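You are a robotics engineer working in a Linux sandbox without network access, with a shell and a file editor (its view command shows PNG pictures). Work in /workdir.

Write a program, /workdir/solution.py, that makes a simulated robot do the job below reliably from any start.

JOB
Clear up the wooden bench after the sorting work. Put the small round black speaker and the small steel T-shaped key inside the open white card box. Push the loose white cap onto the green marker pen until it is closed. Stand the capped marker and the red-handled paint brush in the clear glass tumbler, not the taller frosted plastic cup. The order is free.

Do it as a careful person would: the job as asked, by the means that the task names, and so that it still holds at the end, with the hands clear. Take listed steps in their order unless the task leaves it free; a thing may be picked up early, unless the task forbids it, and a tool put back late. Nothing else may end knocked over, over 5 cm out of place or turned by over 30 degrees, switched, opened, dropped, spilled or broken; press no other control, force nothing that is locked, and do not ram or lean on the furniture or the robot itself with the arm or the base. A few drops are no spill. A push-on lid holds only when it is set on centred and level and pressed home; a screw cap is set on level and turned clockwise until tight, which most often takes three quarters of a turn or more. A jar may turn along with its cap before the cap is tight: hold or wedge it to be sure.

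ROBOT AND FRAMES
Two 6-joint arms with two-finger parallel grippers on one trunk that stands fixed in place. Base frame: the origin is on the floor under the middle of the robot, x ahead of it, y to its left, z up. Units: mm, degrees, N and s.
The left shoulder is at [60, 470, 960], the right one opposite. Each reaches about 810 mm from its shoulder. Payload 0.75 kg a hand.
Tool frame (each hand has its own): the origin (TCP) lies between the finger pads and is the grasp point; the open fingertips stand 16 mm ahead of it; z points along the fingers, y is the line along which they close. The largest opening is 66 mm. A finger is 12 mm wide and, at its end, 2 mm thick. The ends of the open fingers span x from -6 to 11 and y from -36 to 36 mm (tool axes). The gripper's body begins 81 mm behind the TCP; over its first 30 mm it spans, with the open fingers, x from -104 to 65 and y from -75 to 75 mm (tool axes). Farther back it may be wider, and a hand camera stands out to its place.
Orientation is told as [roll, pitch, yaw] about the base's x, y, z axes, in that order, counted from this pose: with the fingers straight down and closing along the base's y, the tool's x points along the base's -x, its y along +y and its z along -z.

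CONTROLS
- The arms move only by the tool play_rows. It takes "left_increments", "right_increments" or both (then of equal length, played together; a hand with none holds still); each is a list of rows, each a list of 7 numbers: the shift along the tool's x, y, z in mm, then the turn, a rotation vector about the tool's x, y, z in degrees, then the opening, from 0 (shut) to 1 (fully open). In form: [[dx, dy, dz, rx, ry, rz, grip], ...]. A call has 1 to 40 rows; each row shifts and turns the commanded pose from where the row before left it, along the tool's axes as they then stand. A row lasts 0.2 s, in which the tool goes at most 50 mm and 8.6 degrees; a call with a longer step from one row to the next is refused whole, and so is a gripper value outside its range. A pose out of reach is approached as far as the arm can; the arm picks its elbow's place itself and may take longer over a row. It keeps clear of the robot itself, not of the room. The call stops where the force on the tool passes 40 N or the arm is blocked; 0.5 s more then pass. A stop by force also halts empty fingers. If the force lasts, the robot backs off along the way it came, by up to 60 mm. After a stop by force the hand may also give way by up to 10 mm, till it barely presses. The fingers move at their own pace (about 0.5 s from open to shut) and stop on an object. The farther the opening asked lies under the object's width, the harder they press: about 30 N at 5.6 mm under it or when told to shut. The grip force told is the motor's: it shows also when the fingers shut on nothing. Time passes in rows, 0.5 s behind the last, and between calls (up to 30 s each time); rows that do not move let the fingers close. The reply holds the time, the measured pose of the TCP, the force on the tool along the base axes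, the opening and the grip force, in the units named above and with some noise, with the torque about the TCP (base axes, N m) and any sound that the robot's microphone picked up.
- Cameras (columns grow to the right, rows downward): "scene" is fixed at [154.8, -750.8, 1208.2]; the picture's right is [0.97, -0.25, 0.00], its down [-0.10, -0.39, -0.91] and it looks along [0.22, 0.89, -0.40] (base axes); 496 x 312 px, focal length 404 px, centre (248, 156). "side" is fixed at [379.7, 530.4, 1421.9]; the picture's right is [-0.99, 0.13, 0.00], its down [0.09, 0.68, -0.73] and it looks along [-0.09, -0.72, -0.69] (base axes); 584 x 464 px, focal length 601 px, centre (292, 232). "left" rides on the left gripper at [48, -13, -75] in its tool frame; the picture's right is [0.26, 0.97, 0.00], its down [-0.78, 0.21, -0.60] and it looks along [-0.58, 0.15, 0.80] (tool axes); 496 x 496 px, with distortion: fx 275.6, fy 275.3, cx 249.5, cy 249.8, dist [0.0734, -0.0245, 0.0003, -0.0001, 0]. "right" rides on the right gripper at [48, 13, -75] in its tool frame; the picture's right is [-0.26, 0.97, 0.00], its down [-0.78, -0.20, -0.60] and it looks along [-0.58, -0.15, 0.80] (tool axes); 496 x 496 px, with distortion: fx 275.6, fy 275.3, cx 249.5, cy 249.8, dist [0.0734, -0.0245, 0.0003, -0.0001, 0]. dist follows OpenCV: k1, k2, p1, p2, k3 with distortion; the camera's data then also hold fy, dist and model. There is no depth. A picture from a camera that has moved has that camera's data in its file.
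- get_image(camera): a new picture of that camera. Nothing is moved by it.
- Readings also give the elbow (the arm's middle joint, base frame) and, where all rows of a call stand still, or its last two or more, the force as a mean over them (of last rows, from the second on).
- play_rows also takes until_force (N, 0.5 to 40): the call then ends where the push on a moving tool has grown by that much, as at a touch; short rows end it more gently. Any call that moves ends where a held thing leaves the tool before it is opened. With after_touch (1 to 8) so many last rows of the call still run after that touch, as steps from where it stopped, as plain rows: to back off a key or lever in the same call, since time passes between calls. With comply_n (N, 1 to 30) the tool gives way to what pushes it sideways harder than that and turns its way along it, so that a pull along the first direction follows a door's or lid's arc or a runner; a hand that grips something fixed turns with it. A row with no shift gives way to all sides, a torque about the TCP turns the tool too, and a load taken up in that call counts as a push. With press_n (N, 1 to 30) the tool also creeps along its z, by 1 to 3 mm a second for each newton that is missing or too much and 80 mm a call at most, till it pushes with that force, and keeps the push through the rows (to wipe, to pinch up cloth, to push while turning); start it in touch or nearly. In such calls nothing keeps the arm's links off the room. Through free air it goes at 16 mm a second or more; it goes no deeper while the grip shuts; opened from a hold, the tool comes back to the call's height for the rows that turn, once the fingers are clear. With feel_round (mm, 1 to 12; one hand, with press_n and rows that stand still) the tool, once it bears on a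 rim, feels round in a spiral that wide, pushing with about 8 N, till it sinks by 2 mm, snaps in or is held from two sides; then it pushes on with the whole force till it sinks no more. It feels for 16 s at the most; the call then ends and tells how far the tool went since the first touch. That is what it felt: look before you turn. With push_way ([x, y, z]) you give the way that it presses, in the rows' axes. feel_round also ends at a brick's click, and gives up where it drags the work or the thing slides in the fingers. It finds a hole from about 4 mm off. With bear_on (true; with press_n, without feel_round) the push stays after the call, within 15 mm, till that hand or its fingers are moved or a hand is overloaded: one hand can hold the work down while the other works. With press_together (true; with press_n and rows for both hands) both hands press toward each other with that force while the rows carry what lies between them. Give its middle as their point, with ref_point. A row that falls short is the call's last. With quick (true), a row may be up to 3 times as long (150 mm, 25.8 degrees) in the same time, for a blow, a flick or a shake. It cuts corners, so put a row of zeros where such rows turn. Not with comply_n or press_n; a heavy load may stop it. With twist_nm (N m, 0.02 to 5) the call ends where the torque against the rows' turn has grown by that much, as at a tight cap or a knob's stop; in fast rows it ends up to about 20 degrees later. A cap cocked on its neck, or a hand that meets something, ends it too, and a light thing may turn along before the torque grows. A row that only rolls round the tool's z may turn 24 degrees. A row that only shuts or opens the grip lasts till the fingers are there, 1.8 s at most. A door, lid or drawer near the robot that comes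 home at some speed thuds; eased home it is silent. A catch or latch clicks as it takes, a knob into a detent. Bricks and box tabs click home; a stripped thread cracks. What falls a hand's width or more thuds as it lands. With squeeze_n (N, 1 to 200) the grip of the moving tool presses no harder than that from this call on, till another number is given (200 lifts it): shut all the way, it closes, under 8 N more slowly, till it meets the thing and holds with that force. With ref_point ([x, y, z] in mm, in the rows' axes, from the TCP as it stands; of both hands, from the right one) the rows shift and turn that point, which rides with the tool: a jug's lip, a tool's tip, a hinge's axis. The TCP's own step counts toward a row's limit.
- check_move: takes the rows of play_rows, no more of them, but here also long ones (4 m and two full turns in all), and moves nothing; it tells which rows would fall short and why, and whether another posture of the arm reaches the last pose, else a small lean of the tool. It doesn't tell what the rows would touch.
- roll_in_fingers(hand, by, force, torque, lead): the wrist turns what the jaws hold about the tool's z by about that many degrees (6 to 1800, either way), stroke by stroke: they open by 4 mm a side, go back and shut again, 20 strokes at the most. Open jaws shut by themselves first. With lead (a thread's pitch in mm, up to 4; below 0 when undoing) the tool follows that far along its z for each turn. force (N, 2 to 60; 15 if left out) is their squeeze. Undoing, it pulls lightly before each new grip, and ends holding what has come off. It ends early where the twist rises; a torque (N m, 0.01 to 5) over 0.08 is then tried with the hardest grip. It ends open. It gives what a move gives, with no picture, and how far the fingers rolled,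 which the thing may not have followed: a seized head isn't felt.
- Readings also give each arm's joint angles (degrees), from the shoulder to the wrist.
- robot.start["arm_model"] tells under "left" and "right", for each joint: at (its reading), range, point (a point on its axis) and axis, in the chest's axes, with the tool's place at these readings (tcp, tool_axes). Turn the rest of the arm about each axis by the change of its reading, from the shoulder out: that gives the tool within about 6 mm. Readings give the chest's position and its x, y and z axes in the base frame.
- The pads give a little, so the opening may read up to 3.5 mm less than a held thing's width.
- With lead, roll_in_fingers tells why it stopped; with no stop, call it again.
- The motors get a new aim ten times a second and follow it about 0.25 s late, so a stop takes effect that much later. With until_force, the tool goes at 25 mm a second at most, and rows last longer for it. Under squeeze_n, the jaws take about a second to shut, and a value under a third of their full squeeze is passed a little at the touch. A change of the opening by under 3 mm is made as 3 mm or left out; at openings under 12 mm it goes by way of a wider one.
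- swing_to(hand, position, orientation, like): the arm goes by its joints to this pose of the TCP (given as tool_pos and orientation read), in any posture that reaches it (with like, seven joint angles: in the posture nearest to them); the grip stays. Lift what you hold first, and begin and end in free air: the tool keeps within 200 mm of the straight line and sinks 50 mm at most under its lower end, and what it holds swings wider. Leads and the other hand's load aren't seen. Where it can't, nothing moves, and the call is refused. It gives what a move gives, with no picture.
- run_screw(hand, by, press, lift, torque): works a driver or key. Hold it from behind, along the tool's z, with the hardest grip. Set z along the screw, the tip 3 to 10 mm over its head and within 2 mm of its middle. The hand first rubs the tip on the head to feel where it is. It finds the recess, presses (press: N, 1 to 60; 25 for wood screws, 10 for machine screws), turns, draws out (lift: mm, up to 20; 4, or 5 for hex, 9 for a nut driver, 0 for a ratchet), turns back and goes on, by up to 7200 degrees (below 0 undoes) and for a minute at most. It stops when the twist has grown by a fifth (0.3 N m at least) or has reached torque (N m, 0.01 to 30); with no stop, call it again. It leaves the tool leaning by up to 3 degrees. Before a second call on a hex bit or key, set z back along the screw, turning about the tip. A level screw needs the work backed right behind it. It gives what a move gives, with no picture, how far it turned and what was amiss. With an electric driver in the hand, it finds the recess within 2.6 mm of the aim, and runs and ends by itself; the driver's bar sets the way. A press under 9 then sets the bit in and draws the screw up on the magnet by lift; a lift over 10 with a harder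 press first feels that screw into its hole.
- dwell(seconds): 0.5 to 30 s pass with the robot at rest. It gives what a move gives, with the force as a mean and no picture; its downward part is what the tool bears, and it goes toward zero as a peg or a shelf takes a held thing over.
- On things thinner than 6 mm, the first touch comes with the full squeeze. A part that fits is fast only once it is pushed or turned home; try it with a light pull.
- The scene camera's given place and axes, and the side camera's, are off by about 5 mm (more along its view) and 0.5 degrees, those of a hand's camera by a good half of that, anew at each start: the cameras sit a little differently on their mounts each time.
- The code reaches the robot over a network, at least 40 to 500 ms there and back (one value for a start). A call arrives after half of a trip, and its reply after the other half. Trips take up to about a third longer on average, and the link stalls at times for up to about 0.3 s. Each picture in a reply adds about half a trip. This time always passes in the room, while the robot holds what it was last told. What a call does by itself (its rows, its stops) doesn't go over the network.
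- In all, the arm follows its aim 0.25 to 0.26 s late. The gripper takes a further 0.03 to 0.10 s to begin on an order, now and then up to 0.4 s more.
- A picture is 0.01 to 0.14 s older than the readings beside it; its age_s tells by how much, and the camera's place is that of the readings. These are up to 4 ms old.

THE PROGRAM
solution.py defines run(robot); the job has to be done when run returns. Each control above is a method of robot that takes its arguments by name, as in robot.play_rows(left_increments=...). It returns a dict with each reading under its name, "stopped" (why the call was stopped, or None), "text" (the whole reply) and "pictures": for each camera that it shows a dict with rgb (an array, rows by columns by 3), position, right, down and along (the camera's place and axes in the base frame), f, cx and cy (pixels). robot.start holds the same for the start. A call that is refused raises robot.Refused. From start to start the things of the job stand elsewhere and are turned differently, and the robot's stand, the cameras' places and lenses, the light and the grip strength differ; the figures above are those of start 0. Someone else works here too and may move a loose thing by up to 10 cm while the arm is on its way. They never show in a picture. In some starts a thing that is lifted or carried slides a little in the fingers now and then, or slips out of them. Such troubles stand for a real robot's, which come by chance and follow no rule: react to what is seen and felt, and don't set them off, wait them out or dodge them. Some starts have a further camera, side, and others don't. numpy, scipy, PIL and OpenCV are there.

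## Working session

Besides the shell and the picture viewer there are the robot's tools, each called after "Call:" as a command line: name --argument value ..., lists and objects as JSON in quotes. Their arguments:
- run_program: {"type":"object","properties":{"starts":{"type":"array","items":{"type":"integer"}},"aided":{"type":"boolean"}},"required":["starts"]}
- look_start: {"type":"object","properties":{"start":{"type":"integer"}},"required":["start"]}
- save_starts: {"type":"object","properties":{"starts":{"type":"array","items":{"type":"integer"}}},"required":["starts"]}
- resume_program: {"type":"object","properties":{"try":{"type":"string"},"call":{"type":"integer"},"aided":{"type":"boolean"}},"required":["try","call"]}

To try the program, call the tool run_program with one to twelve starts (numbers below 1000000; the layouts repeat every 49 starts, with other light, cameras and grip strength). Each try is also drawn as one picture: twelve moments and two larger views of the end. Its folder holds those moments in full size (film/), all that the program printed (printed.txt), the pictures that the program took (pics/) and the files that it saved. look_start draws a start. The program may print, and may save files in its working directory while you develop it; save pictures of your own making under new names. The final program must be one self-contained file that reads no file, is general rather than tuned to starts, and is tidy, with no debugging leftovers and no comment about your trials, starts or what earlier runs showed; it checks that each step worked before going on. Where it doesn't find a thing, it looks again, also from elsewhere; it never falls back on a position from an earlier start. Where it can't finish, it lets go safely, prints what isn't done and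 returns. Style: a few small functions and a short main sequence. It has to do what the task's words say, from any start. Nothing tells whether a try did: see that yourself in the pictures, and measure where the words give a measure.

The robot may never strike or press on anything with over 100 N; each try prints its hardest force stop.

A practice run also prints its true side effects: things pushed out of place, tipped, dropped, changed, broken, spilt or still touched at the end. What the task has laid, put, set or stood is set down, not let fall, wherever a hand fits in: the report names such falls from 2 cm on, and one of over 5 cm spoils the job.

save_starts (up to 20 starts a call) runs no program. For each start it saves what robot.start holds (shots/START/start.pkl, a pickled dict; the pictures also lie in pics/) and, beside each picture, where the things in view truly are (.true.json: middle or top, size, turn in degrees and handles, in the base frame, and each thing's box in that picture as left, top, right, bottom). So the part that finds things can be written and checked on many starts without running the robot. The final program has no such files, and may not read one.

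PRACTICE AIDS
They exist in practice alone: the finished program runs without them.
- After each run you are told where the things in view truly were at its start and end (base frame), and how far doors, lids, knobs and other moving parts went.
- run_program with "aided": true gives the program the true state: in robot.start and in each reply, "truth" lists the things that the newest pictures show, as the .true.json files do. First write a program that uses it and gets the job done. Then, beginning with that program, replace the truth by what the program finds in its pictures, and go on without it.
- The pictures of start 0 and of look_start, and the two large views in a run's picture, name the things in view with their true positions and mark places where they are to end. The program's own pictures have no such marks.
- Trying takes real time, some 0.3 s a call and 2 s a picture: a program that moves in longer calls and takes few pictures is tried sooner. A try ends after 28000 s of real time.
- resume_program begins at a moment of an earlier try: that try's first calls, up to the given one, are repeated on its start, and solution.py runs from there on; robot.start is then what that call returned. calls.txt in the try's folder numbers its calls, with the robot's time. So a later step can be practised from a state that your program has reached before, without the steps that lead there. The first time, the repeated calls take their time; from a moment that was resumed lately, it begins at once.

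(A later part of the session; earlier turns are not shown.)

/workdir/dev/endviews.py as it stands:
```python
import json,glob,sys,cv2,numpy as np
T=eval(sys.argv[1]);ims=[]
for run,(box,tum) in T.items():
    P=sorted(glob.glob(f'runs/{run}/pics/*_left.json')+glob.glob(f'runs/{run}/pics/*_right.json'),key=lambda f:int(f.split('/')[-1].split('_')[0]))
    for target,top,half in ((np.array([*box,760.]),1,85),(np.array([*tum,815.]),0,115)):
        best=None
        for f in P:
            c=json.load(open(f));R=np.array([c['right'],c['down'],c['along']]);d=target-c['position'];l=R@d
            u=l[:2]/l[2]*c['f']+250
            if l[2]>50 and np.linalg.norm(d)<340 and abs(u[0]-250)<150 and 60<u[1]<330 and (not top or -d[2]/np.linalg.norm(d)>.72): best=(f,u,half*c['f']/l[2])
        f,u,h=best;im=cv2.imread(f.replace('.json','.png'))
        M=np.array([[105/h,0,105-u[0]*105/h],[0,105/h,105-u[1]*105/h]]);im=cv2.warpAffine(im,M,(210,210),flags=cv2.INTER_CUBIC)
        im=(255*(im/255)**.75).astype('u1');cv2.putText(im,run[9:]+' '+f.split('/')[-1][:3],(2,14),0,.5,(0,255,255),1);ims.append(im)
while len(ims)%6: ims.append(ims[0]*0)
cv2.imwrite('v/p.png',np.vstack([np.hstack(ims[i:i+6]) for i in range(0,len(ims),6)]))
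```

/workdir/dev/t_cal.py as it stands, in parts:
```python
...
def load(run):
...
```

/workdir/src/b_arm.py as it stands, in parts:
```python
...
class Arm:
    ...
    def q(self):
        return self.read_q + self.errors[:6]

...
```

View /workdir/v/q.png

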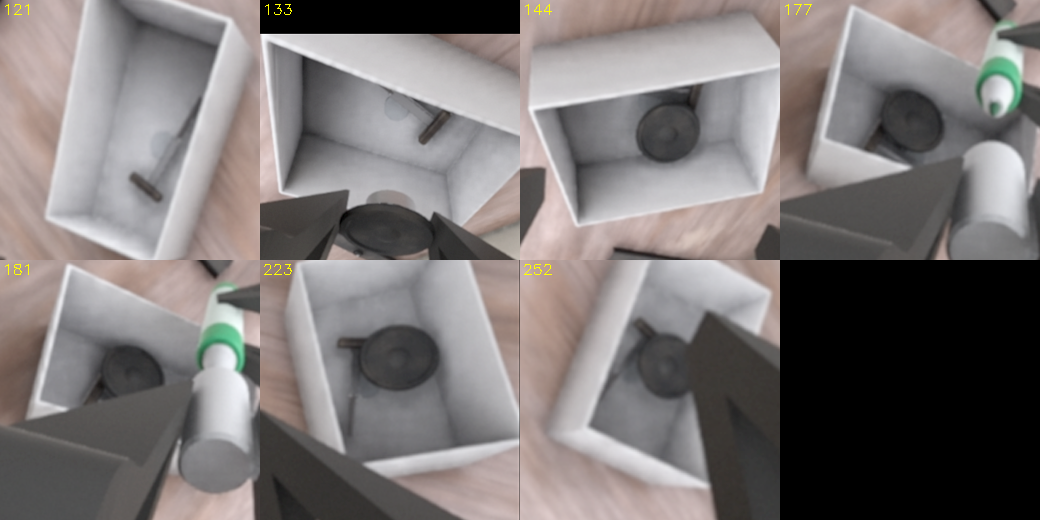

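Call:
run_program --starts '[255,256,257,258,259,260,261,262,264,265,266,267]'

```text
start 255: the program ran to its end; ended at 641 s after 208 calls; force stops 0; side effects: none; picture: runs/042_start255/film.png
truly, at the start (base frame, mm): small black speaker middle [421.0, -119.0, 742.0], turned 145.0 degrees; small steel t key middle [509.0, -200.0, 738.0], turned 112.0 degrees; green marker middle [395.0, -25.0, 743.0], turned 0.0 degrees; glass tumbler middle [550.0, 130.0, 780.0], turned -90.0 degrees; narrow red paint brush middle [475.0, 169.0, 741.0], turned 110.0 degrees; marker cap middle [395.0, 102.0, 752.0], turned -90.0 degrees; pale grey light switch middle [477.0, -302.0, 740.0], turned -73.0 degrees; black webbing strap middle [466.0, -338.0, 743.0], its own corners [[464.0, -466.0, 735.0], [456.0, -305.0, 747.0], [437.0, -282.0, 741.0], [434.0, -459.0, 735.0]], 88% lying open; frosted plastic cup middle [638.0, 110.0, 797.0], turned -90.0 degrees; black three-way socket wrench middle [565.0, 285.0, 742.0], turned -90.0 degrees; white card insert middle [583.0, -50.0, 763.0], turned 133.0 degrees; black trim bar middle [620.0, -170.0, 741.0], turned 0.0 degrees; red perfume bottle middle [621.0, -271.0, 749.0], turned 35.0 degrees; blue bottle opener middle [595.0, -343.0, 736.0], turned -150.0 degrees; perfume bottle sprayer middle [662.0, -242.0, 749.0], slid to -0.0 (shut 0.0, open 2.0); big led bulb middle [570.0, -483.0, 765.0], turned -76.0 degrees
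truly, at the end (base frame, mm): small black speaker middle [597.0, -39.0, 752.0], turned 91.0 degrees; small steel t key middle [580.0, -48.0, 742.0], turned 43.0 degrees; green marker middle [546.0, 153.0, 800.0], turned -177.0 degrees; glass tumbler middle [550.0, 130.0, 780.0], turned -90.0 degrees; narrow red paint brush middle [560.0, 108.0, 818.0], turned -52.0 degrees; black webbing strap middle [466.0, -338.0, 743.0], its own corners [[464.0, -466.0, 735.0], [456.0, -305.0, 747.0], [437.0, -282.0, 741.0], [434.0, -459.0, 735.0]], 88% lying open; pale grey light switch middle [477.0, -302.0, 740.0], turned -73.0 degrees; marker cap middle [547.0, 153.0, 853.0], turned 139.0 degrees; black power adapter middle [501.0, -539.0, 749.0], turned 176.0 degrees; big led bulb middle [570.0, -483.0, 765.0], turned -76.0 degrees; black three-way socket wrench middle [565.0, 285.0, 742.0], turned -90.0 degrees
truly, parts that move: perfume bottle sprayer slides from 0 (shut) to 2 (open) mm: -0 at the start, -0 to -0 on the way, -0 at the end; timer dial turns from 0 (shut) to 330 (open) degrees: 0 at the start, 0 to 0 on the way, 0 at the end

start 256: the program ran to its end; ended at 658 s after 206 calls; force stops 0; side effects: none; picture: runs/042_start256/film.png
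truly, at the start (base frame, mm): small black speaker middle [399.0, -113.0, 742.0], turned -32.0 degrees; white card insert top [516.0, -56.0, 736.0], turned -179.0 degrees; small steel t key middle [374.0, -208.0, 738.0], turned 15.0 degrees; green marker middle [345.0, -25.0, 743.0], turned 0.0 degrees; glass tumbler middle [500.0, 130.0, 780.0], turned -90.0 degrees; narrow red paint brush middle [425.0, 169.0, 741.0], turned 110.0 degrees; marker cap middle [345.0, 102.0, 752.0], turned -90.0 degrees; frosted plastic cup middle [588.0, 110.0, 797.0], turned -90.0 degrees; black three-way socket wrench middle [515.0, 285.0, 742.0], turned -90.0 degrees; white card insert middle [516.0, -56.0, 763.0], turned -179.0 degrees; pale grey light switch middle [427.0, -302.0, 740.0], turned -73.0 degrees; black webbing strap middle [416.0, -338.0, 743.0], its own corners [[414.0, -466.0, 735.0], [406.0, -305.0, 747.0], [387.0, -282.0, 741.0], [384.0, -459.0, 735.0]], 88% lying open; black trim bar middle [570.0, -170.0, 741.0], turned 0.0 degrees
truly, at the end (base frame, mm): small black speaker middle [546.0, -46.0, 752.0], turned -83.0 degrees; small steel t key middle [501.0, -54.0, 742.0], turned -6.0 degrees; green marker middle [489.0, 152.0, 800.0], turned -62.0 degrees; glass tumbler middle [500.0, 130.0, 780.0], turned -90.0 degrees; narrow red paint brush middle [508.0, 108.0, 820.0], turned -87.0 degrees; black webbing strap middle [416.0, -338.0, 743.0], its own corners [[414.0, -466.0, 735.0], [406.0, -305.0, 747.0], [387.0, -282.0, 741.0], [384.0, -459.0, 735.0]], 88% lying open; pale grey light switch middle [427.0, -302.0, 740.0], turned -73.0 degrees; marker cap middle [490.0, 152.0, 853.0], turned -180.0 degrees; black power adapter middle [451.0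, -539.0, 749.0], turned 176.0 degrees; black three-way socket wrench middle [515.0, 285.0, 742.0], turned -90.0 degrees; big led bulb middle [520.0, -483.0, 765.0], turned -76.0 degrees; blue bottle opener middle [545.0, -343.0, 736.0], turned -150.0 degrees; red perfume bottle middle [571.0, -271.0, 749.0], turned 35.0 degrees
truly, parts that move: perfume bottle sprayer slides from 0 (shut) to 2 (open) mm: -0 at the start, -0 to -0 on the way, -0 at the end

start 257: the program ran to its end; ended at 685 s after 231 calls; force stops 0; side effects: none; picture: runs/042_start257/film.png
truly, at the start (base frame, mm): small black speaker middle [441.0, -213.0, 742.0], turned -80.0 degrees; white card insert top [582.0, -173.0, 736.0], turned 119.0 degrees; small steel t key middle [459.0, -127.0, 738.0], turned -105.0 degrees; green marker middle [345.0, -125.0, 743.0], turned 0.0 degrees; glass tumbler middle [500.0, 30.0, 780.0], turned -90.0 degrees; narrow red paint brush middle [425.0, 69.0, 741.0], turned 110.0 degrees; marker cap middle [345.0, 2.0, 752.0], turned -90.0 degrees; frosted plastic cup middle [588.0, 10.0, 797.0], turned -90.0 degrees; black three-way socket wrench middle [515.0, 185.0, 742.0], turned -90.0 degrees; pale grey light switch middle [427.0, -402.0, 740.0], turned -73.0 degrees
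truly, at the end (base frame, mm): small black speaker middle [578.0, -151.0, 749.0], turned -169.0 degrees; white card insert top [582.0, -173.0, 736.0], turned 119.0 degrees; small steel t key middle [582.0, -161.0, 742.0], turned -56.0 degrees; green marker middle [484.0, 48.0, 800.0], turned -50.0 degrees; glass tumbler middle [500.0, 30.0, 780.0], turned -90.0 degrees; narrow red paint brush middle [518.0, 13.0, 819.0], turned -26.0 degrees; black webbing strap middle [416.0, -438.0, 743.0], its own corners [[414.0, -566.0, 735.0], [406.0, -405.0, 747.0], [387.0, -382.0, 741.0], [384.0, -559.0, 735.0]], 88% lying open; pale grey light switch middle [427.0, -402.0, 740.0], turned -73.0 degrees; red perfume bottle middle [571.0, -371.0, 749.0], turned 35.0 degrees; blue bottle opener middle [545.0, -443.0, 736.0], turned -150.0 degrees; black three-way socket wrench middle [515.0, 185.0, 742.0], turned -90.0 degrees; marker cap middle [484.0, 47.0, 853.0], turned 24.0 degrees; big led bulb middle [520.0, -583.0, 765.0], turned -76.0 degrees; black power adapter middle [451.0, -639.0, 749.0], turned 176.0 degrees; black trim bar middle [570.0, -270.0, 741.0], turned 0.0 degrees
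truly, parts that move: perfume bottle sprayer slides from 0 (shut) to 2 (open) mm: -0 at the start, -0 to -0 on the way, -0 at the end
Trouble: the fingers missed the speaker
Trouble: the speaker was not where it had been seen

start 258: the program ran to its end; ended at 613 s after 205 calls; force stops 0; side effects: none; picture: runs/042_start258/film.png
truly, at the start (base frame, mm): small black speaker middle [420.0, -72.0, 742.0], turned -136.0 degrees; white card insert top [582.0, -36.0, 736.0], turned 23.0 degrees; small steel t key middle [381.0, -146.0, 738.0], turned 126.0 degrees; green marker middle [345.0, -25.0, 743.0], turned 0.0 degrees; glass tumbler middle [500.0, 130.0, 780.0], turned -90.0 degrees; narrow red paint brush middle [425.0, 170.0, 741.0], turned 110.0 degrees; marker cap middle [345.0, 102.0, 752.0], turned -90.0 degrees; pale grey light switch middle [427.0, -302.0, 740.0], turned -73.0 degrees; black webbing strap middle [416.0, -338.0, 743.0], its own corners [[414.0, -465.0, 735.0], [406.0, -305.0, 747.0], [387.0, -282.0, 741.0], [384.0, -458.0, 735.0]], 88% lying open; frosted plastic cup middle [588.0, 110.0, 797.0], turned -90.0 degrees; black trim bar middle [570.0, -170.0, 741.0], turned 0.0 degrees; white card insert middle [582.0, -36.0, 763.0], turned 23.0 degrees; red perfume bottle middle [571.0, -271.0, 749.0], turned 35.0 degrees; black three-way socket wrench middle [515.0, 285.0, 742.0], turned -90.0 degrees; perfume bottle sprayer middle [612.0, -242.0, 749.0], slid to -0.0 (shut 0.0, open 2.0); blue bottle opener middle [546.0, -343.0, 736.0], turned -150.0 degrees
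truly, at the end (base frame, mm): small black speaker middle [608.0, -7.0, 752.0], turned 158.0 degrees; white card insert top [583.0, -35.0, 736.0], turned 23.0 degrees; small steel t key middle [570.0, -42.0, 742.0], turned 40.0 degrees; green marker middle [501.0, 149.0, 801.0], turned -57.0 degrees; glass tumbler middle [500.0, 130.0, 780.0], turned -90.0 degrees; narrow red paint brush middle [478.0, 125.0, 818.0], turned -169.0 degrees; black webbing strap middle [416.0, -338.0, 743.0], its own corners [[414.0, -465.0, 735.0], [406.0, -305.0, 747.0], [387.0, -282.0, 741.0], [384.0, -458.0, 735.0]], 88% lying open; pale grey light switch middle [427.0, -302.0, 740.0], turned -73.0 degrees; marker cap middle [501.0, 151.0, 853.0], turned -85.0 degrees; black power adapter middle [451.0, -539.0, 749.0], turned 176.0 degrees; black three-way socket wrench middle [515.0, 285.0, 742.0], turned -90.0 degrees; big led bulb middle [520.0, -483.0, 765.0], turned -76.0 degrees; blue plastic clip middle [474.0, -581.0, 744.0], turned -178.0 degrees; blue bottle opener middle [546.0, -343.0, 736.0], turned -150.0 degrees; red perfume bottle middle [571.0, -271.0, 749.0], turned 35.0 degrees; white power adapter middle [468.0, -643.0, 748.0], turned -79.0 degrees
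truly, parts that move: perfume bottle sprayer slides from 0 (shut) to 2 (open) mm: -0 at the start, -0 to -0 on the way, -0 at the end

start 259: the program ran to its end; ended at 618 s after 213 calls; force stops 0; side effects: none; picture: runs/042_start259/film.png
truly, at the start (base frame, mm): small black speaker middle [413.0, -40.0, 742.0], turned 49.0 degrees; white card insert top [565.0, -41.0, 736.0], turned -172.0 degrees; small steel t key middle [439.0, -114.0, 738.0], turned 88.0 degrees; green marker middle [345.0, -25.0, 743.0], turned 0.0 degrees; glass tumbler middle [500.0, 130.0, 780.0], turned -90.0 degrees; narrow red paint brush middle [403.0, 202.0, 741.0], turned -86.0 degrees; pale grey light switch middle [427.0, -302.0, 740.0], turned -73.0 degrees; black webbing strap middle [416.0, -338.0, 743.0], its own corners [[414.0, -466.0, 735.0], [406.0, -305.0, 747.0], [387.0, -282.0, 741.0], [384.0, -459.0, 735.0]], 88% lying open; marker cap middle [345.0, 102.0, 752.0], turned -90.0 degrees; white card insert middle [565.0, -41.0, 763.0], turned -172.0 degrees; black trim bar middle [570.0, -170.0, 741.0], turned 0.0 degrees; red perfume bottle middle [571.0, -271.0, 749.0], turned 35.0 degrees; perfume bottle sprayer middle [612.0, -242.0, 749.0], slid to -0.0 (shut 0.0, open 2.0); blue bottle opener middle [545.0, -343.0, 736.0], turned -150.0 degrees; frosted plastic cup middle [588.0, 110.0, 797.0], turned -90.0 degrees
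truly, at the end (base frame, mm): small black speaker middle [591.0, -24.0, 746.0], turned 156.0 degrees; small steel t key middle [540.0, -35.0, 742.0], turned 2.0 degrees; green marker middle [500.0, 154.0, 801.0], turned 145.0 degrees; glass tumbler middle [500.0, 130.0, 780.0], turned -90.0 degrees; narrow red paint brush middle [520.0, 120.0, 818.0], turned -23.0 degrees; black webbing strap middle [416.0, -338.0, 743.0], its own corners [[414.0, -466.0, 735.0], [406.0, -305.0, 747.0], [387.0, -282.0, 741.0], [384.0, -459.0, 735.0]], 88% lying open; pale grey light switch middle [427.0, -302.0, 740.0], turned -73.0 degrees; marker cap middle [501.0, 162.0, 853.0], turned 107.0 degrees; black power adapter middle [451.0, -539.0, 749.0], turned 176.0 degrees; black three-way socket wrench middle [515.0, 285.0, 742.0], turned -90.0 degrees; big led bulb middle [520.0, -483.0, 765.0], turned -76.0 degrees; blue bottle opener middle [545.0, -343.0, 736.0], turned -150.0 degrees; red perfume bottle middle [571.0, -271.0, 749.0], turned 35.0 degrees; white power adapter middle [468.0, -643.0, 748.0], turned -79.0 degrees
truly, parts that move: perfume bottle sprayer slides from 0 (shut) to 2 (open) mm: -0 at the start, -0 to -0 on the way, -0 at the end

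start 260: the program ran to its end; ended at 682 s after 214 calls; force stops 0; side effects: none; picture: runs/042_start260/film.png
truly, at the start (base frame, mm): small black speaker middle [368.0, -161.0, 742.0], turned 60.0 degrees; white card insert top [572.0, 2.0, 736.0], turned -2.0 degrees; small steel t key middle [441.0, -131.0, 738.0], turned -111.0 degrees; green marker middle [345.0, -25.0, 743.0], turned 0.0 degrees; glass tumbler middle [500.0, 130.0, 780.0], turned -90.0 degrees; narrow red paint brush middle [425.0, 169.0, 741.0], turned 110.0 degrees; marker cap middle [345.0, 102.0, 752.0], turned -90.0 degrees; frosted plastic cup middle [588.0, 110.0, 797.0], turned -90.0 degrees; pale grey light switch middle [427.0, -302.0, 740.0], turned -73.0 degrees; black webbing strap middle [416.0, -338.0, 743.0], its own corners [[414.0, -466.0, 735.0], [406.0, -305.0, 747.0], [387.0, -282.0, 741.0], [384.0, -459.0, 735.0]], 88% lying open; black three-way socket wrench middle [515.0, 285.0, 742.0], turned -90.0 degrees; black trim bar middle [570.0, -170.0, 741.0], turned 0.0 degrees; white card insert middle [572.0, 2.0, 763.0], turned -2.0 degrees; red perfume bottle middle [571.0, -271.0, 749.0], turned 35.0 degrees; perfume bottle sprayer middle [612.0, -242.0, 749.0], slid to -0.0 (shut 0.0, open 2.0); blue bottle opener middle [545.0, -343.0, 736.0], turned -150.0 degrees
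truly, at the end (base frame, mm): small black speaker middle [599.0, 14.0, 750.0], turned 6.0 degrees; white card insert top [572.0, 2.0, 736.0], turned -2.0 degrees; small steel t key middle [577.0, 1.0, 742.0], turned 74.0 degrees; green marker middle [485.0, 148.0, 801.0], turned 46.0 degrees; glass tumbler middle [500.0, 130.0, 780.0], turned -90.0 degrees; narrow red paint brush middle [483.0, 118.0, 818.0], turned -143.0 degrees; black webbing strap middle [416.0, -338.0, 743.0], its own corners [[414.0, -466.0, 735.0], [406.0, -305.0, 747.0], [387.0, -282.0, 741.0], [384.0, -459.0, 735.0]], 88% lying open; marker cap middle [480.0, 155.0, 853.0], turned -30.0 degrees; pale grey light switch middle [427.0, -302.0, 740.0], turned -73.0 degrees; black power adapter middle [451.0, -539.0, 749.0], turned 176.0 degrees; big led bulb middle [520.0, -483.0, 765.0], turned -76.0 degrees; black three-way socket wrench middle [515.0, 285.0, 742.0], turned -90.0 degrees; blue plastic clip middle [473.0, -581.0, 744.0], turned -178.0 degrees; blue bottle opener middle [545.0, -343.0, 736.0], turned -150.0 degrees; red perfume bottle middle [571.0, -271.0, 749.0], turned 35.0 degrees; round yellow sticker middle [468.0, -644.0, 762.0], its own corners [[455.0, -635.0, 762.0], [459.0, -657.0, 762.0], [485.0, -652.0, 762.0], [480.0, -630.0, 762.0]], 100% lying open
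truly, parts that move: perfume bottle sprayer slides from 0 (shut) to 2 (open) mm: -0 at the start, -0 to -0 on the way, -0 at the end

start 261: the program ran to its end; ended at 602 s after 198 calls; force stops 0; side effects: none; picture: runs/042_start261/film.png
truly, at the start (base frame, mm): small black speaker middle [395.0, -134.0, 742.0], turned -17.0 degrees; small steel t key middle [416.0, -66.0, 738.0], turned -149.0 degrees; green marker middle [345.0, -25.0, 743.0], turned 0.0 degrees; glass tumbler middle [444.0, 59.0, 780.0], turned -149.0 degrees; narrow red paint brush middle [361.0, 226.0, 741.0], turned 85.0 degrees; marker cap middle [345.0, 102.0, 752.0], turned -90.0 degrees; pale grey light switch middle [427.0, -302.0, 740.0], turned -73.0 degrees; frosted plastic cup middle [588.0, 110.0, 797.0], turned -90.0 degrees; black webbing strap middle [416.0, -338.0, 743.0], its own corners [[414.0, -465.0, 735.0], [406.0, -305.0, 747.0], [387.0, -282.0, 741.0], [384.0, -458.0, 735.0]], 88% lying open
truly, at the end (base frame, mm): small black speaker middle [603.0, -41.0, 750.0], turned -53.0 degrees; white card insert top [583.0, -62.0, 736.0], turned 52.0 degrees; small steel t key middle [582.0, -72.0, 742.0], turned 65.0 degrees; green marker middle [427.0, 49.0, 799.0], turned 153.0 degrees; glass tumbler middle [444.0, 59.0, 780.0], turned -149.0 degrees; narrow red paint brush middle [451.0, 37.0, 818.0], turned -74.0 degrees; black webbing strap middle [416.0, -338.0, 743.0], its own corners [[414.0, -465.0, 735.0], [406.0, -305.0, 747.0], [387.0, -282.0, 741.0], [384.0, -458.0, 735.0]], 88% lying open; pale grey light switch middle [427.0, -302.0, 740.0], turned -73.0 degrees; black power adapter middle [451.0, -539.0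, 749.0], turned 176.0 degrees; black three-way socket wrench middle [515.0, 285.0, 742.0], turned -90.0 degrees; big led bulb middle [520.0, -483.0, 765.0], turned -76.0 degrees; blue plastic clip middle [474.0, -581.0, 744.0], turned -178.0 degrees; blue bottle opener middle [546.0, -343.0, 736.0], turned -150.0 degrees; marker cap middle [430.0, 26.0, 846.0], turned 144.0 degrees; round yellow sticker middle [468.0, -644.0, 762.0], its own corners [[455.0, -635.0, 762.0], [459.0, -657.0, 762.0], [485.0, -652.0, 762.0], [481.0, -630.0, 762.0]], 100% lying open; red perfume bottle middle [571.0, -271.0, 749.0], turned 35.0 degrees
truly, parts that move: perfume bottle sprayer slides from 0 (shut) to 2 (open) mm: -0 at the start, -0 to -0 on the way, -0 at the end

start 262: the program ran to its end; ended at 655 s after 201 calls; force stops 0; side effects: none; picture: runs/042_start262/film.png
truly, at the start (base frame, mm): small black speaker middle [438.0, -131.0, 742.0], turned -69.0 degrees; white card insert top [467.0, 25.0, 736.0], turned 0.0 degrees; small steel t key middle [516.0, -121.0, 738.0], turned -18.0 degrees; green marker middle [345.0, -25.0, 743.0], turned 0.0 degrees; glass tumbler middle [500.0, 130.0, 780.0], turned -90.0 degrees; narrow red paint brush middle [425.0, 169.0, 741.0], turned 110.0 degrees; marker cap middle [345.0, 102.0, 752.0], turned -90.0 degrees; white card insert middle [467.0, 25.0, 763.0], turned 0.0 degrees; frosted plastic cup middle [588.0, 110.0, 797.0], turned -90.0 degrees; black three-way socket wrench middle [515.0, 285.0, 742.0], turned -90.0 degrees; pale grey light switch middle [427.0, -302.0, 740.0], turned -73.0 degrees; black webbing strap middle [416.0, -338.0, 743.0], its own corners [[414.0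, -466.0, 735.0], [406.0, -305.0, 747.0], [387.0, -282.0, 741.0], [384.0, -459.0, 735.0]], 88% lying open; black trim bar middle [570.0, -170.0, 741.0], turned 0.0 degrees
truly, at the end (base frame, mm): small black speaker middle [496.0, 39.0, 746.0], turned -160.0 degrees; white card insert top [467.0, 25.0, 736.0], turned 0.0 degrees; small steel t key middle [452.0, 37.0, 742.0], turned -5.0 degrees; green marker middle [484.0, 142.0, 800.0], turned 124.0 degrees; glass tumbler middle [500.0, 130.0, 780.0], turned -90.0 degrees; narrow red paint brush middle [496.0, 109.0, 818.0], turned -108.0 degrees; black webbing strap middle [416.0, -338.0, 743.0], its own corners [[414.0, -466.0, 735.0], [406.0, -305.0, 747.0], [387.0, -282.0, 741.0], [384.0, -459.0, 735.0]], 88% lying open; pale grey light switch middle [427.0, -302.0, 740.0], turned -73.0 degrees; marker cap middle [485.0, 141.0, 853.0], turned 120.0 degrees; black power adapter middle [451.0, -539.0, 749.0], turned 176.0 degrees; black three-way socket wrench middle [515.0, 285.0, 742.0], turned -90.0 degrees; big led bulb middle [520.0, -483.0, 765.0], turned -76.0 degrees; blue plastic clip middle [473.0, -581.0, 744.0], turned -178.0 degrees; blue bottle opener middle [545.0, -343.0, 736.0], turned -150.0 degrees; red perfume bottle middle [571.0, -271.0, 749.0], turned 35.0 degrees; white power adapter middle [468.0, -643.0, 748.0], turned -79.0 degrees
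truly, parts that move: perfume bottle sprayer slides from 0 (shut) to 2 (open) mm: -0 at the start, -0 to -0 on the way, -0 at the end

start 264: the program ran to its end; ended at 630 s after 204 calls; force stops 0; side effects: none; picture: runs/042_start264/film.png
truly, at the start (base frame, mm): small black speaker middle [358.0, -152.0, 742.0], turned 52.0 degrees; small steel t key middle [441.0, -88.0, 738.0], turned 61.0 degrees; green marker middle [345.0, -25.0, 743.0], turned 0.0 degrees; glass tumbler middle [484.0, 114.0, 780.0], turned -107.0 degrees; narrow red paint brush middle [373.0, 253.0, 741.0], turned 112.0 degrees; marker cap middle [345.0, 102.0, 752.0], turned -90.0 degrees; white card insert middle [549.0, -44.0, 763.0], turned 100.0 degrees; pale grey light switch middle [427.0, -302.0, 740.0], turned -73.0 degrees; black trim bar middle [570.0, -170.0, 741.0], turned 0.0 degrees; black webbing strap middle [416.0, -338.0, 743.0], its own corners [[414.0, -465.0, 735.0], [406.0, -305.0, 747.0], [387.0, -282.0, 741.0], [384.0, -458.0, 735.0]], 88% lying open; frosted plastic cup middle [588.0, 110.0, 797.0], turned -90.0 degrees; black three-way socket wrench middle [515.0, 285.0, 742.0], turned -90.0 degrees; red perfume bottle middle [571.0, -271.0, 749.0], turned 35.0 degrees; perfume bottle sprayer middle [612.0, -242.0, 749.0], slid to -0.0 (shut 0.0, open 2.0); blue bottle opener middle [546.0, -343.0, 736.0], turned -150.0 degrees
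truly, at the end (base frame, mm): small black speaker middle [552.0, -7.0, 752.0], turned 63.0 degrees; small steel t key middle [566.0, -46.0, 742.0], turned 116.0 degrees; green marker middle [463.0, 120.0, 801.0], turned -12.0 degrees; glass tumbler middle [484.0, 114.0, 780.0], turned -107.0 degrees; narrow red paint brush middle [500.0, 130.0, 819.0], turned 47.0 degrees; black webbing strap middle [416.0, -338.0, 743.0], its own corners [[414.0, -465.0, 735.0], [406.0, -305.0, 747.0], [387.0, -282.0, 741.0], [384.0, -458.0, 735.0]], 88% lying open; pale grey light switch middle [427.0, -302.0, 740.0], turned -73.0 degrees; marker cap middle [460.0, 124.0, 853.0], turned -91.0 degrees; black power adapter middle [451.0, -539.0, 749.0], turned 176.0 degrees; black three-way socket wrench middle [515.0, 285.0, 742.0], turned -90.0 degrees; big led bulb middle [520.0, -483.0, 765.0], turned -76.0 degrees; blue plastic clip middle [474.0, -581.0, 744.0], turned -178.0 degrees; blue bottle opener middle [546.0, -343.0, 736.0], turned -150.0 degrees; round yellow sticker middle [468.0, -644.0, 762.0], its own corners [[455.0, -635.0, 762.0], [459.0, -657.0, 762.0], [485.0, -652.0, 762.0], [481.0, -630.0, 762.0]], 100% lying open; red perfume bottle middle [571.0, -271.0, 749.0], turned 35.0 degrees; white power adapter middle [468.0, -643.0, 748.0], turned -79.0 degrees
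truly, parts that move: perfume bottle sprayer slides from 0 (shut) to 2 (open) mm: -0 at the start, -0 to -0 on the way, -0 at the end

start 265: the program ran to its end; ended at 623 s after 209 calls; force stops 0; side effects: none; picture: runs/042_start265/film.png
truly, at the start (base frame, mm): small black speaker middle [413.0, -138.0, 742.0], turned -113.0 degrees; white card insert top [505.0, 13.0, 736.0], turned -148.0 degrees; small steel t key middle [493.0, -105.0, 738.0], turned 8.0 degrees; green marker middle [395.0, 25.0, 743.0], turned 0.0 degrees; glass tumbler middle [550.0, 180.0, 780.0], turned -90.0 degrees; narrow red paint brush middle [475.0, 219.0, 741.0], turned 110.0 degrees; marker cap middle [395.0, 152.0, 752.0], turned -90.0 degrees; black three-way socket wrench middle [565.0, 335.0, 742.0], turned -90.0 degrees; frosted plastic cup middle [638.0, 160.0, 797.0], turned -90.0 degrees; white card insert middle [505.0, 13.0, 763.0], turned -148.0 degrees; pale grey light switch middle [477.0, -252.0, 740.0], turned -73.0 degrees; black webbing strap middle [466.0, -288.0, 743.0], its own corners [[464.0, -416.0, 735.0], [456.0, -255.0, 747.0], [437.0, -232.0, 741.0], [434.0, -409.0, 735.0]], 88% lying open
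truly, at the end (base frame, mm): small black speaker middle [527.0, 41.0, 751.0], turned 1.0 degrees; white card insert top [506.0, 14.0, 736.0], turned -148.0 degrees; green marker middle [524.0, 179.0, 801.0], turned -169.0 degrees; glass tumbler middle [550.0, 180.0, 780.0], turned -90.0 degrees; narrow red paint brush middle [576.0, 189.0, 822.0], turned 13.0 degrees; marker cap middle [520.0, 186.0, 853.0], turned -72.0 degrees; black webbing strap middle [466.0, -288.0, 743.0], its own corners [[464.0, -416.0, 735.0], [456.0, -255.0, 747.0], [437.0, -232.0, 741.0], [434.0, -409.0, 735.0]], 88% lying open; black power adapter middle [501.0, -489.0, 749.0], turned 176.0 degrees; pale grey light switch middle [477.0, -252.0, 740.0], turned -73.0 degrees; blue plastic clip middle [523.0, -531.0, 744.0], turned -178.0 degrees; black three-way socket wrench middle [565.0, 335.0, 742.0], turned -90.0 degrees; big led bulb middle [570.0, -433.0, 765.0], turned -76.0 degrees; round yellow sticker middle [518.0, -594.0, 762.0], its own corners [[505.0, -585.0, 762.0], [509.0, -607.0, 762.0], [535.0, -602.0, 762.0], [530.0, -580.0, 762.0]], 100% lying open; white power adapter middle [518.0, -593.0, 748.0], turned -79.0 degrees
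truly, parts that move: perfume bottle sprayer slides from 0 (shut) to 2 (open) mm: -0 at the start, -0 to -0 on the way, -0 at the end

start 266: the program ran to its end; ended at 619 s after 208 calls; force stops 0; side effects: none; picture: runs/042_start266/film.png
truly, at the start (base frame, mm): small black speaker middle [421.0, -194.0, 742.0], turned -177.0 degrees; white card insert top [604.0, -145.0, 736.0], turned 92.0 degrees; small steel t key middle [445.0, -293.0, 738.0], turned -135.0 degrees; green marker middle [345.0, -125.0, 743.0], turned 0.0 degrees; glass tumbler middle [500.0, 30.0, 780.0], turned -90.0 degrees; narrow red paint brush middle [425.0, 70.0, 741.0], turned 110.0 degrees; marker cap middle [345.0, 2.0, 752.0], turned -90.0 degrees; frosted plastic cup middle [588.0, 10.0, 797.0], turned -90.0 degrees; pale grey light switch middle [427.0, -402.0, 740.0], turned -73.0 degrees; black trim bar middle [570.0, -270.0, 741.0], turned 0.0 degrees; black three-way socket wrench middle [515.0, 185.0, 742.0], turned -90.0 degrees; black webbing strap middle [416.0, -438.0, 743.0], its own corners [[414.0, -565.0, 735.0], [406.0, -405.0, 747.0], [387.0, -382.0, 741.0], [384.0, -558.0, 735.0]], 88% lying open; white card insert middle [604.0, -145.0, 763.0], turned 92.0 degrees; red perfume bottle middle [571.0, -371.0, 749.0], turned 35.0 degrees; perfume bottle sprayer middle [612.0, -342.0, 749.0], slid to -0.0 (shut 0.0, open 2.0); blue bottle opener middle [546.0, -443.0, 736.0], turned -150.0 degrees
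truly, at the end (base frame, mm): small black speaker middle [613.0, -136.0, 748.0], turned 82.0 degrees; white card insert top [604.0, -145.0, 736.0], turned 92.0 degrees; small steel t key middle [620.0, -140.0, 742.0], turned -92.0 degrees; green marker middle [485.0, 48.0, 801.0], turned 149.0 degrees; glass tumbler middle [500.0, 30.0, 780.0], turned -90.0 degrees; narrow red paint brush middle [481.0, 16.0, 818.0], turned -142.0 degrees; black webbing strap middle [416.0, -438.0, 743.0], its own corners [[414.0, -565.0, 735.0], [406.0, -405.0, 747.0], [387.0, -382.0, 741.0], [384.0, -558.0, 735.0]], 88% lying open; pale grey light switch middle [427.0, -402.0, 740.0], turned -73.0 degrees; red perfume bottle middle [571.0, -371.0, 749.0], turned 35.0 degrees; blue bottle opener middle [546.0, -443.0, 736.0], turned -150.0 degrees; marker cap middle [479.0, 55.0, 853.0], turned -77.0 degrees; black three-way socket wrench middle [515.0, 185.0, 742.0], turned -90.0 degrees; big led bulb middle [520.0, -583.0, 765.0], turned -76.0 degrees; black power adapter middle [451.0, -639.0, 749.0], turned 176.0 degrees; black trim bar middle [570.0, -270.0, 741.0], turned 0.0 degrees
truly, parts that move: perfume bottle sprayer slides from 0 (shut) to 2 (open) mm: -0 at the start, -0 to -0 on the way, -0 at the end

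start 267: the program ran to its end; ended at 613 s after 207 calls; force stops 0; side effects: none; picture: runs/042_start267/film.png
truly, at the start (base frame, mm): small black speaker middle [361.0, -197.0, 742.0], turned 67.0 degrees; small steel t key middle [433.0, -138.0, 738.0], turned -85.0 degrees; green marker middle [345.0, -25.0, 743.0], turned 0.0 degrees; glass tumbler middle [500.0, 130.0, 780.0], turned -90.0 degrees; narrow red paint brush middle [387.0, 142.0, 741.0], turned 91.0 degrees; marker cap middle [345.0, 102.0, 752.0], turned -90.0 degrees; frosted plastic cup middle [588.0, 110.0, 797.0], turned -90.0 degrees; white card insert middle [486.0, -14.0, 763.0], turned 75.0 degrees; black three-way socket wrench middle [515.0, 285.0, 742.0], turned -90.0 degrees; pale grey light switch middle [427.0, -302.0, 740.0], turned -73.0 degrees; black webbing strap middle [416.0, -338.0, 743.0], its own corners [[414.0, -465.0, 735.0], [406.0, -305.0, 747.0], [387.0, -282.0, 741.0], [384.0, -458.0, 735.0]], 88% lying open
truly, at the end (base frame, mm): small black speaker middle [498.0, -1.0, 753.0], turned 89.0 degrees; small steel t key middle [496.0, -28.0, 742.0], turned 77.0 degrees; green marker middle [483.0, 141.0, 799.0], turned 8.0 degrees; glass tumbler middle [500.0, 130.0, 780.0], turned -90.0 degrees; narrow red paint brush middle [484.0, 116.0, 818.0], turned -141.0 degrees; black webbing strap middle [416.0, -338.0, 743.0], its own corners [[414.0, -465.0, 735.0], [406.0, -305.0, 747.0], [387.0, -282.0, 741.0], [384.0, -458.0, 735.0]], 88% lying open; pale grey light switch middle [427.0, -302.0, 740.0], turned -73.0 degrees; marker cap middle [465.0, 130.0, 847.0], turned 152.0 degrees; black power adapter middle [451.0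, -539.0, 749.0], turned 176.0 degrees; big led bulb middle [520.0, -483.0, 765.0], turned -76.0 degrees; black three-way socket wrench middle [515.0, 285.0, 742.0], turned -90.0 degrees; blue plastic clip middle [474.0, -581.0, 744.0], turned -178.0 degrees; blue bottle opener middle [546.0, -343.0, 736.0], turned -150.0 degrees; red perfume bottle middle [571.0, -271.0, 749.0], turned 35.0 degrees; round yellow sticker middle [468.0, -644.0, 762.0], its own corners [[455.0, -635.0, 762.0], [459.0, -657.0, 762.0], [485.0, -652.0, 762.0], [481.0, -630.0, 762.0]], 100% lying open; white power adapter middle [468.0, -643.0, 748.0], turned -79.0 degrees
truly, parts that move: perfume bottle sprayer slides from 0 (shut) to 2 (open) mm: -0 at the start, -0 to -0 on the way, -0 at the end
```

```bash
cd /workdir && cmp solution.py old/c10/final_b.py && cmp solution.py runs/042_start267/solution.py && echo "same file as tested"; ls runs/042_start265/pics | wc -l; grep -H . runs/039_*/printed.txt runs/04[0-2]_*/printed.txt | cut -c6-; python3 dev/endviews.py "{'042_start255':((583,-50),(550,130)),'042_start256':((516,-56),(500,130)),'042_start257':((582,-173),(500,30)),'042_start258':((583,-35),(500,130)),'042_start259':((565,-41),(500,130)),'042_start260':((572,2),(500,130)),'042_start261':((583,-62),(444,59)),'042_start262':((467,25),(500,130)),'042_start264':((549,-44),(484,114)),'042_start265':((506,14),(550,180)),'042_start266':((604,-145),(500,30)),'042_start267':((486,-14),(500,130))}"
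```

```text
same file as tested
122
039_start225/printed.txt:Trouble: the fingers missed the key
039_start225/printed.txt:Trouble: the key was not where it had been seen
039_start228/printed.txt:Trouble: the fingers missed the key
039_start228/printed.txt:Trouble: the key was not where it had been seen
040_start231/printed.txt:Trouble: the fingers missed the speaker
040_start231/printed.txt:Trouble: the speaker was not where it had been seen
040_start234/printed.txt:Trouble: the fingers missed the key
040_start234/printed.txt:Trouble: the key was not where it had been seen
040_start237/printed.txt:Trouble: the fingers missed the key
040_start237/printed.txt:Trouble: the key was not where it had been seen
042_start257/printed.txt:Trouble: the fingers missed the speaker
042_start257/printed.txt:Trouble: the speaker was not where it had been seen
```

View /workdir/v/p.png

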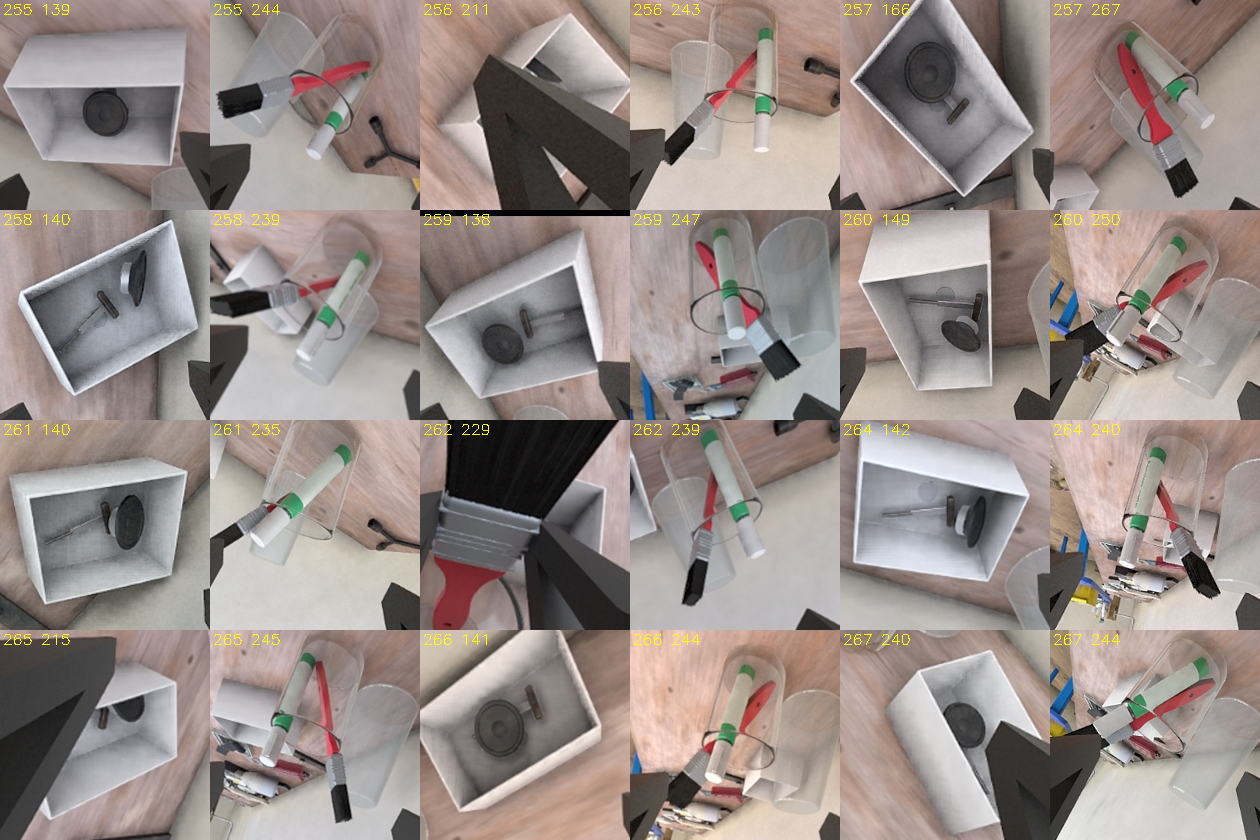

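```bash
cd /workdir && python3 - <<'E'
import json,glob,cv2,numpy as np
P=sorted(glob.glob('runs/042_start257/pics/*_left.json')+glob.glob('runs/042_start257/pics/*_right.json'),key=lambda f:int(f.split('/')[-1].split('_')[0]));ims=[]
for f in P:
    n=int(f.split('/')[-1].split('_')[0])
    if 112<=n<=156:
        c=json.load(open(f));R=np.array([c['right'],c['down'],c['along']]);l=R@(np.array([441,-213,742.])-c['position']);u=l[:2]/l[2]*c['f']+250
        im=(255*(cv2.imread(f.replace('.json','.png'))/255)**.8).astype('u1');cv2.circle(im,tuple(int(v) for v in u),8,(0,255,255),2)
        im=cv2.resize(im,(250,250),interpolation=cv2.INTER_AREA);cv2.putText(im,str(n),(2,14),0,.5,(0,0,255),2);ims.append(im)
while len(ims)%5: ims.append(ims[0]*0)
cv2.imwrite('v/q.png',np.vstack([np.hstack(ims[i:i+5]) for i in range(0,len(ims),5)]))
E
```

```text
(no output)
```

View /workdir/v/q.png

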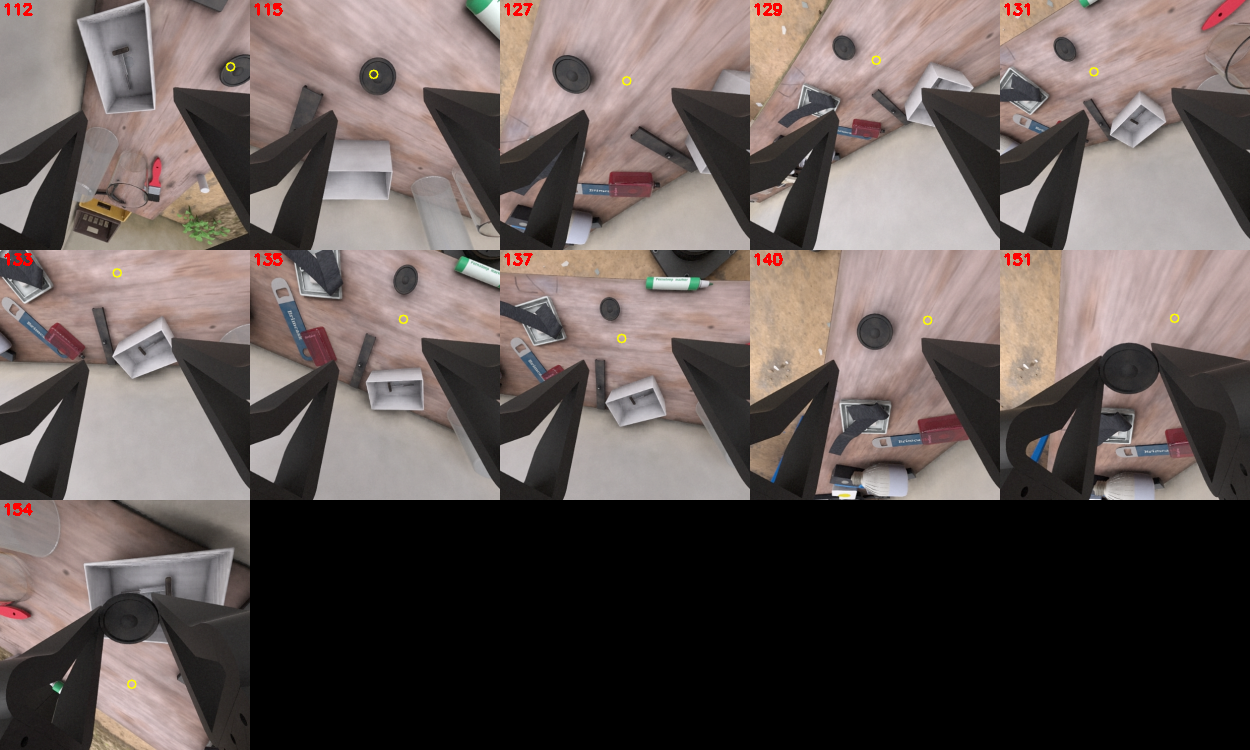

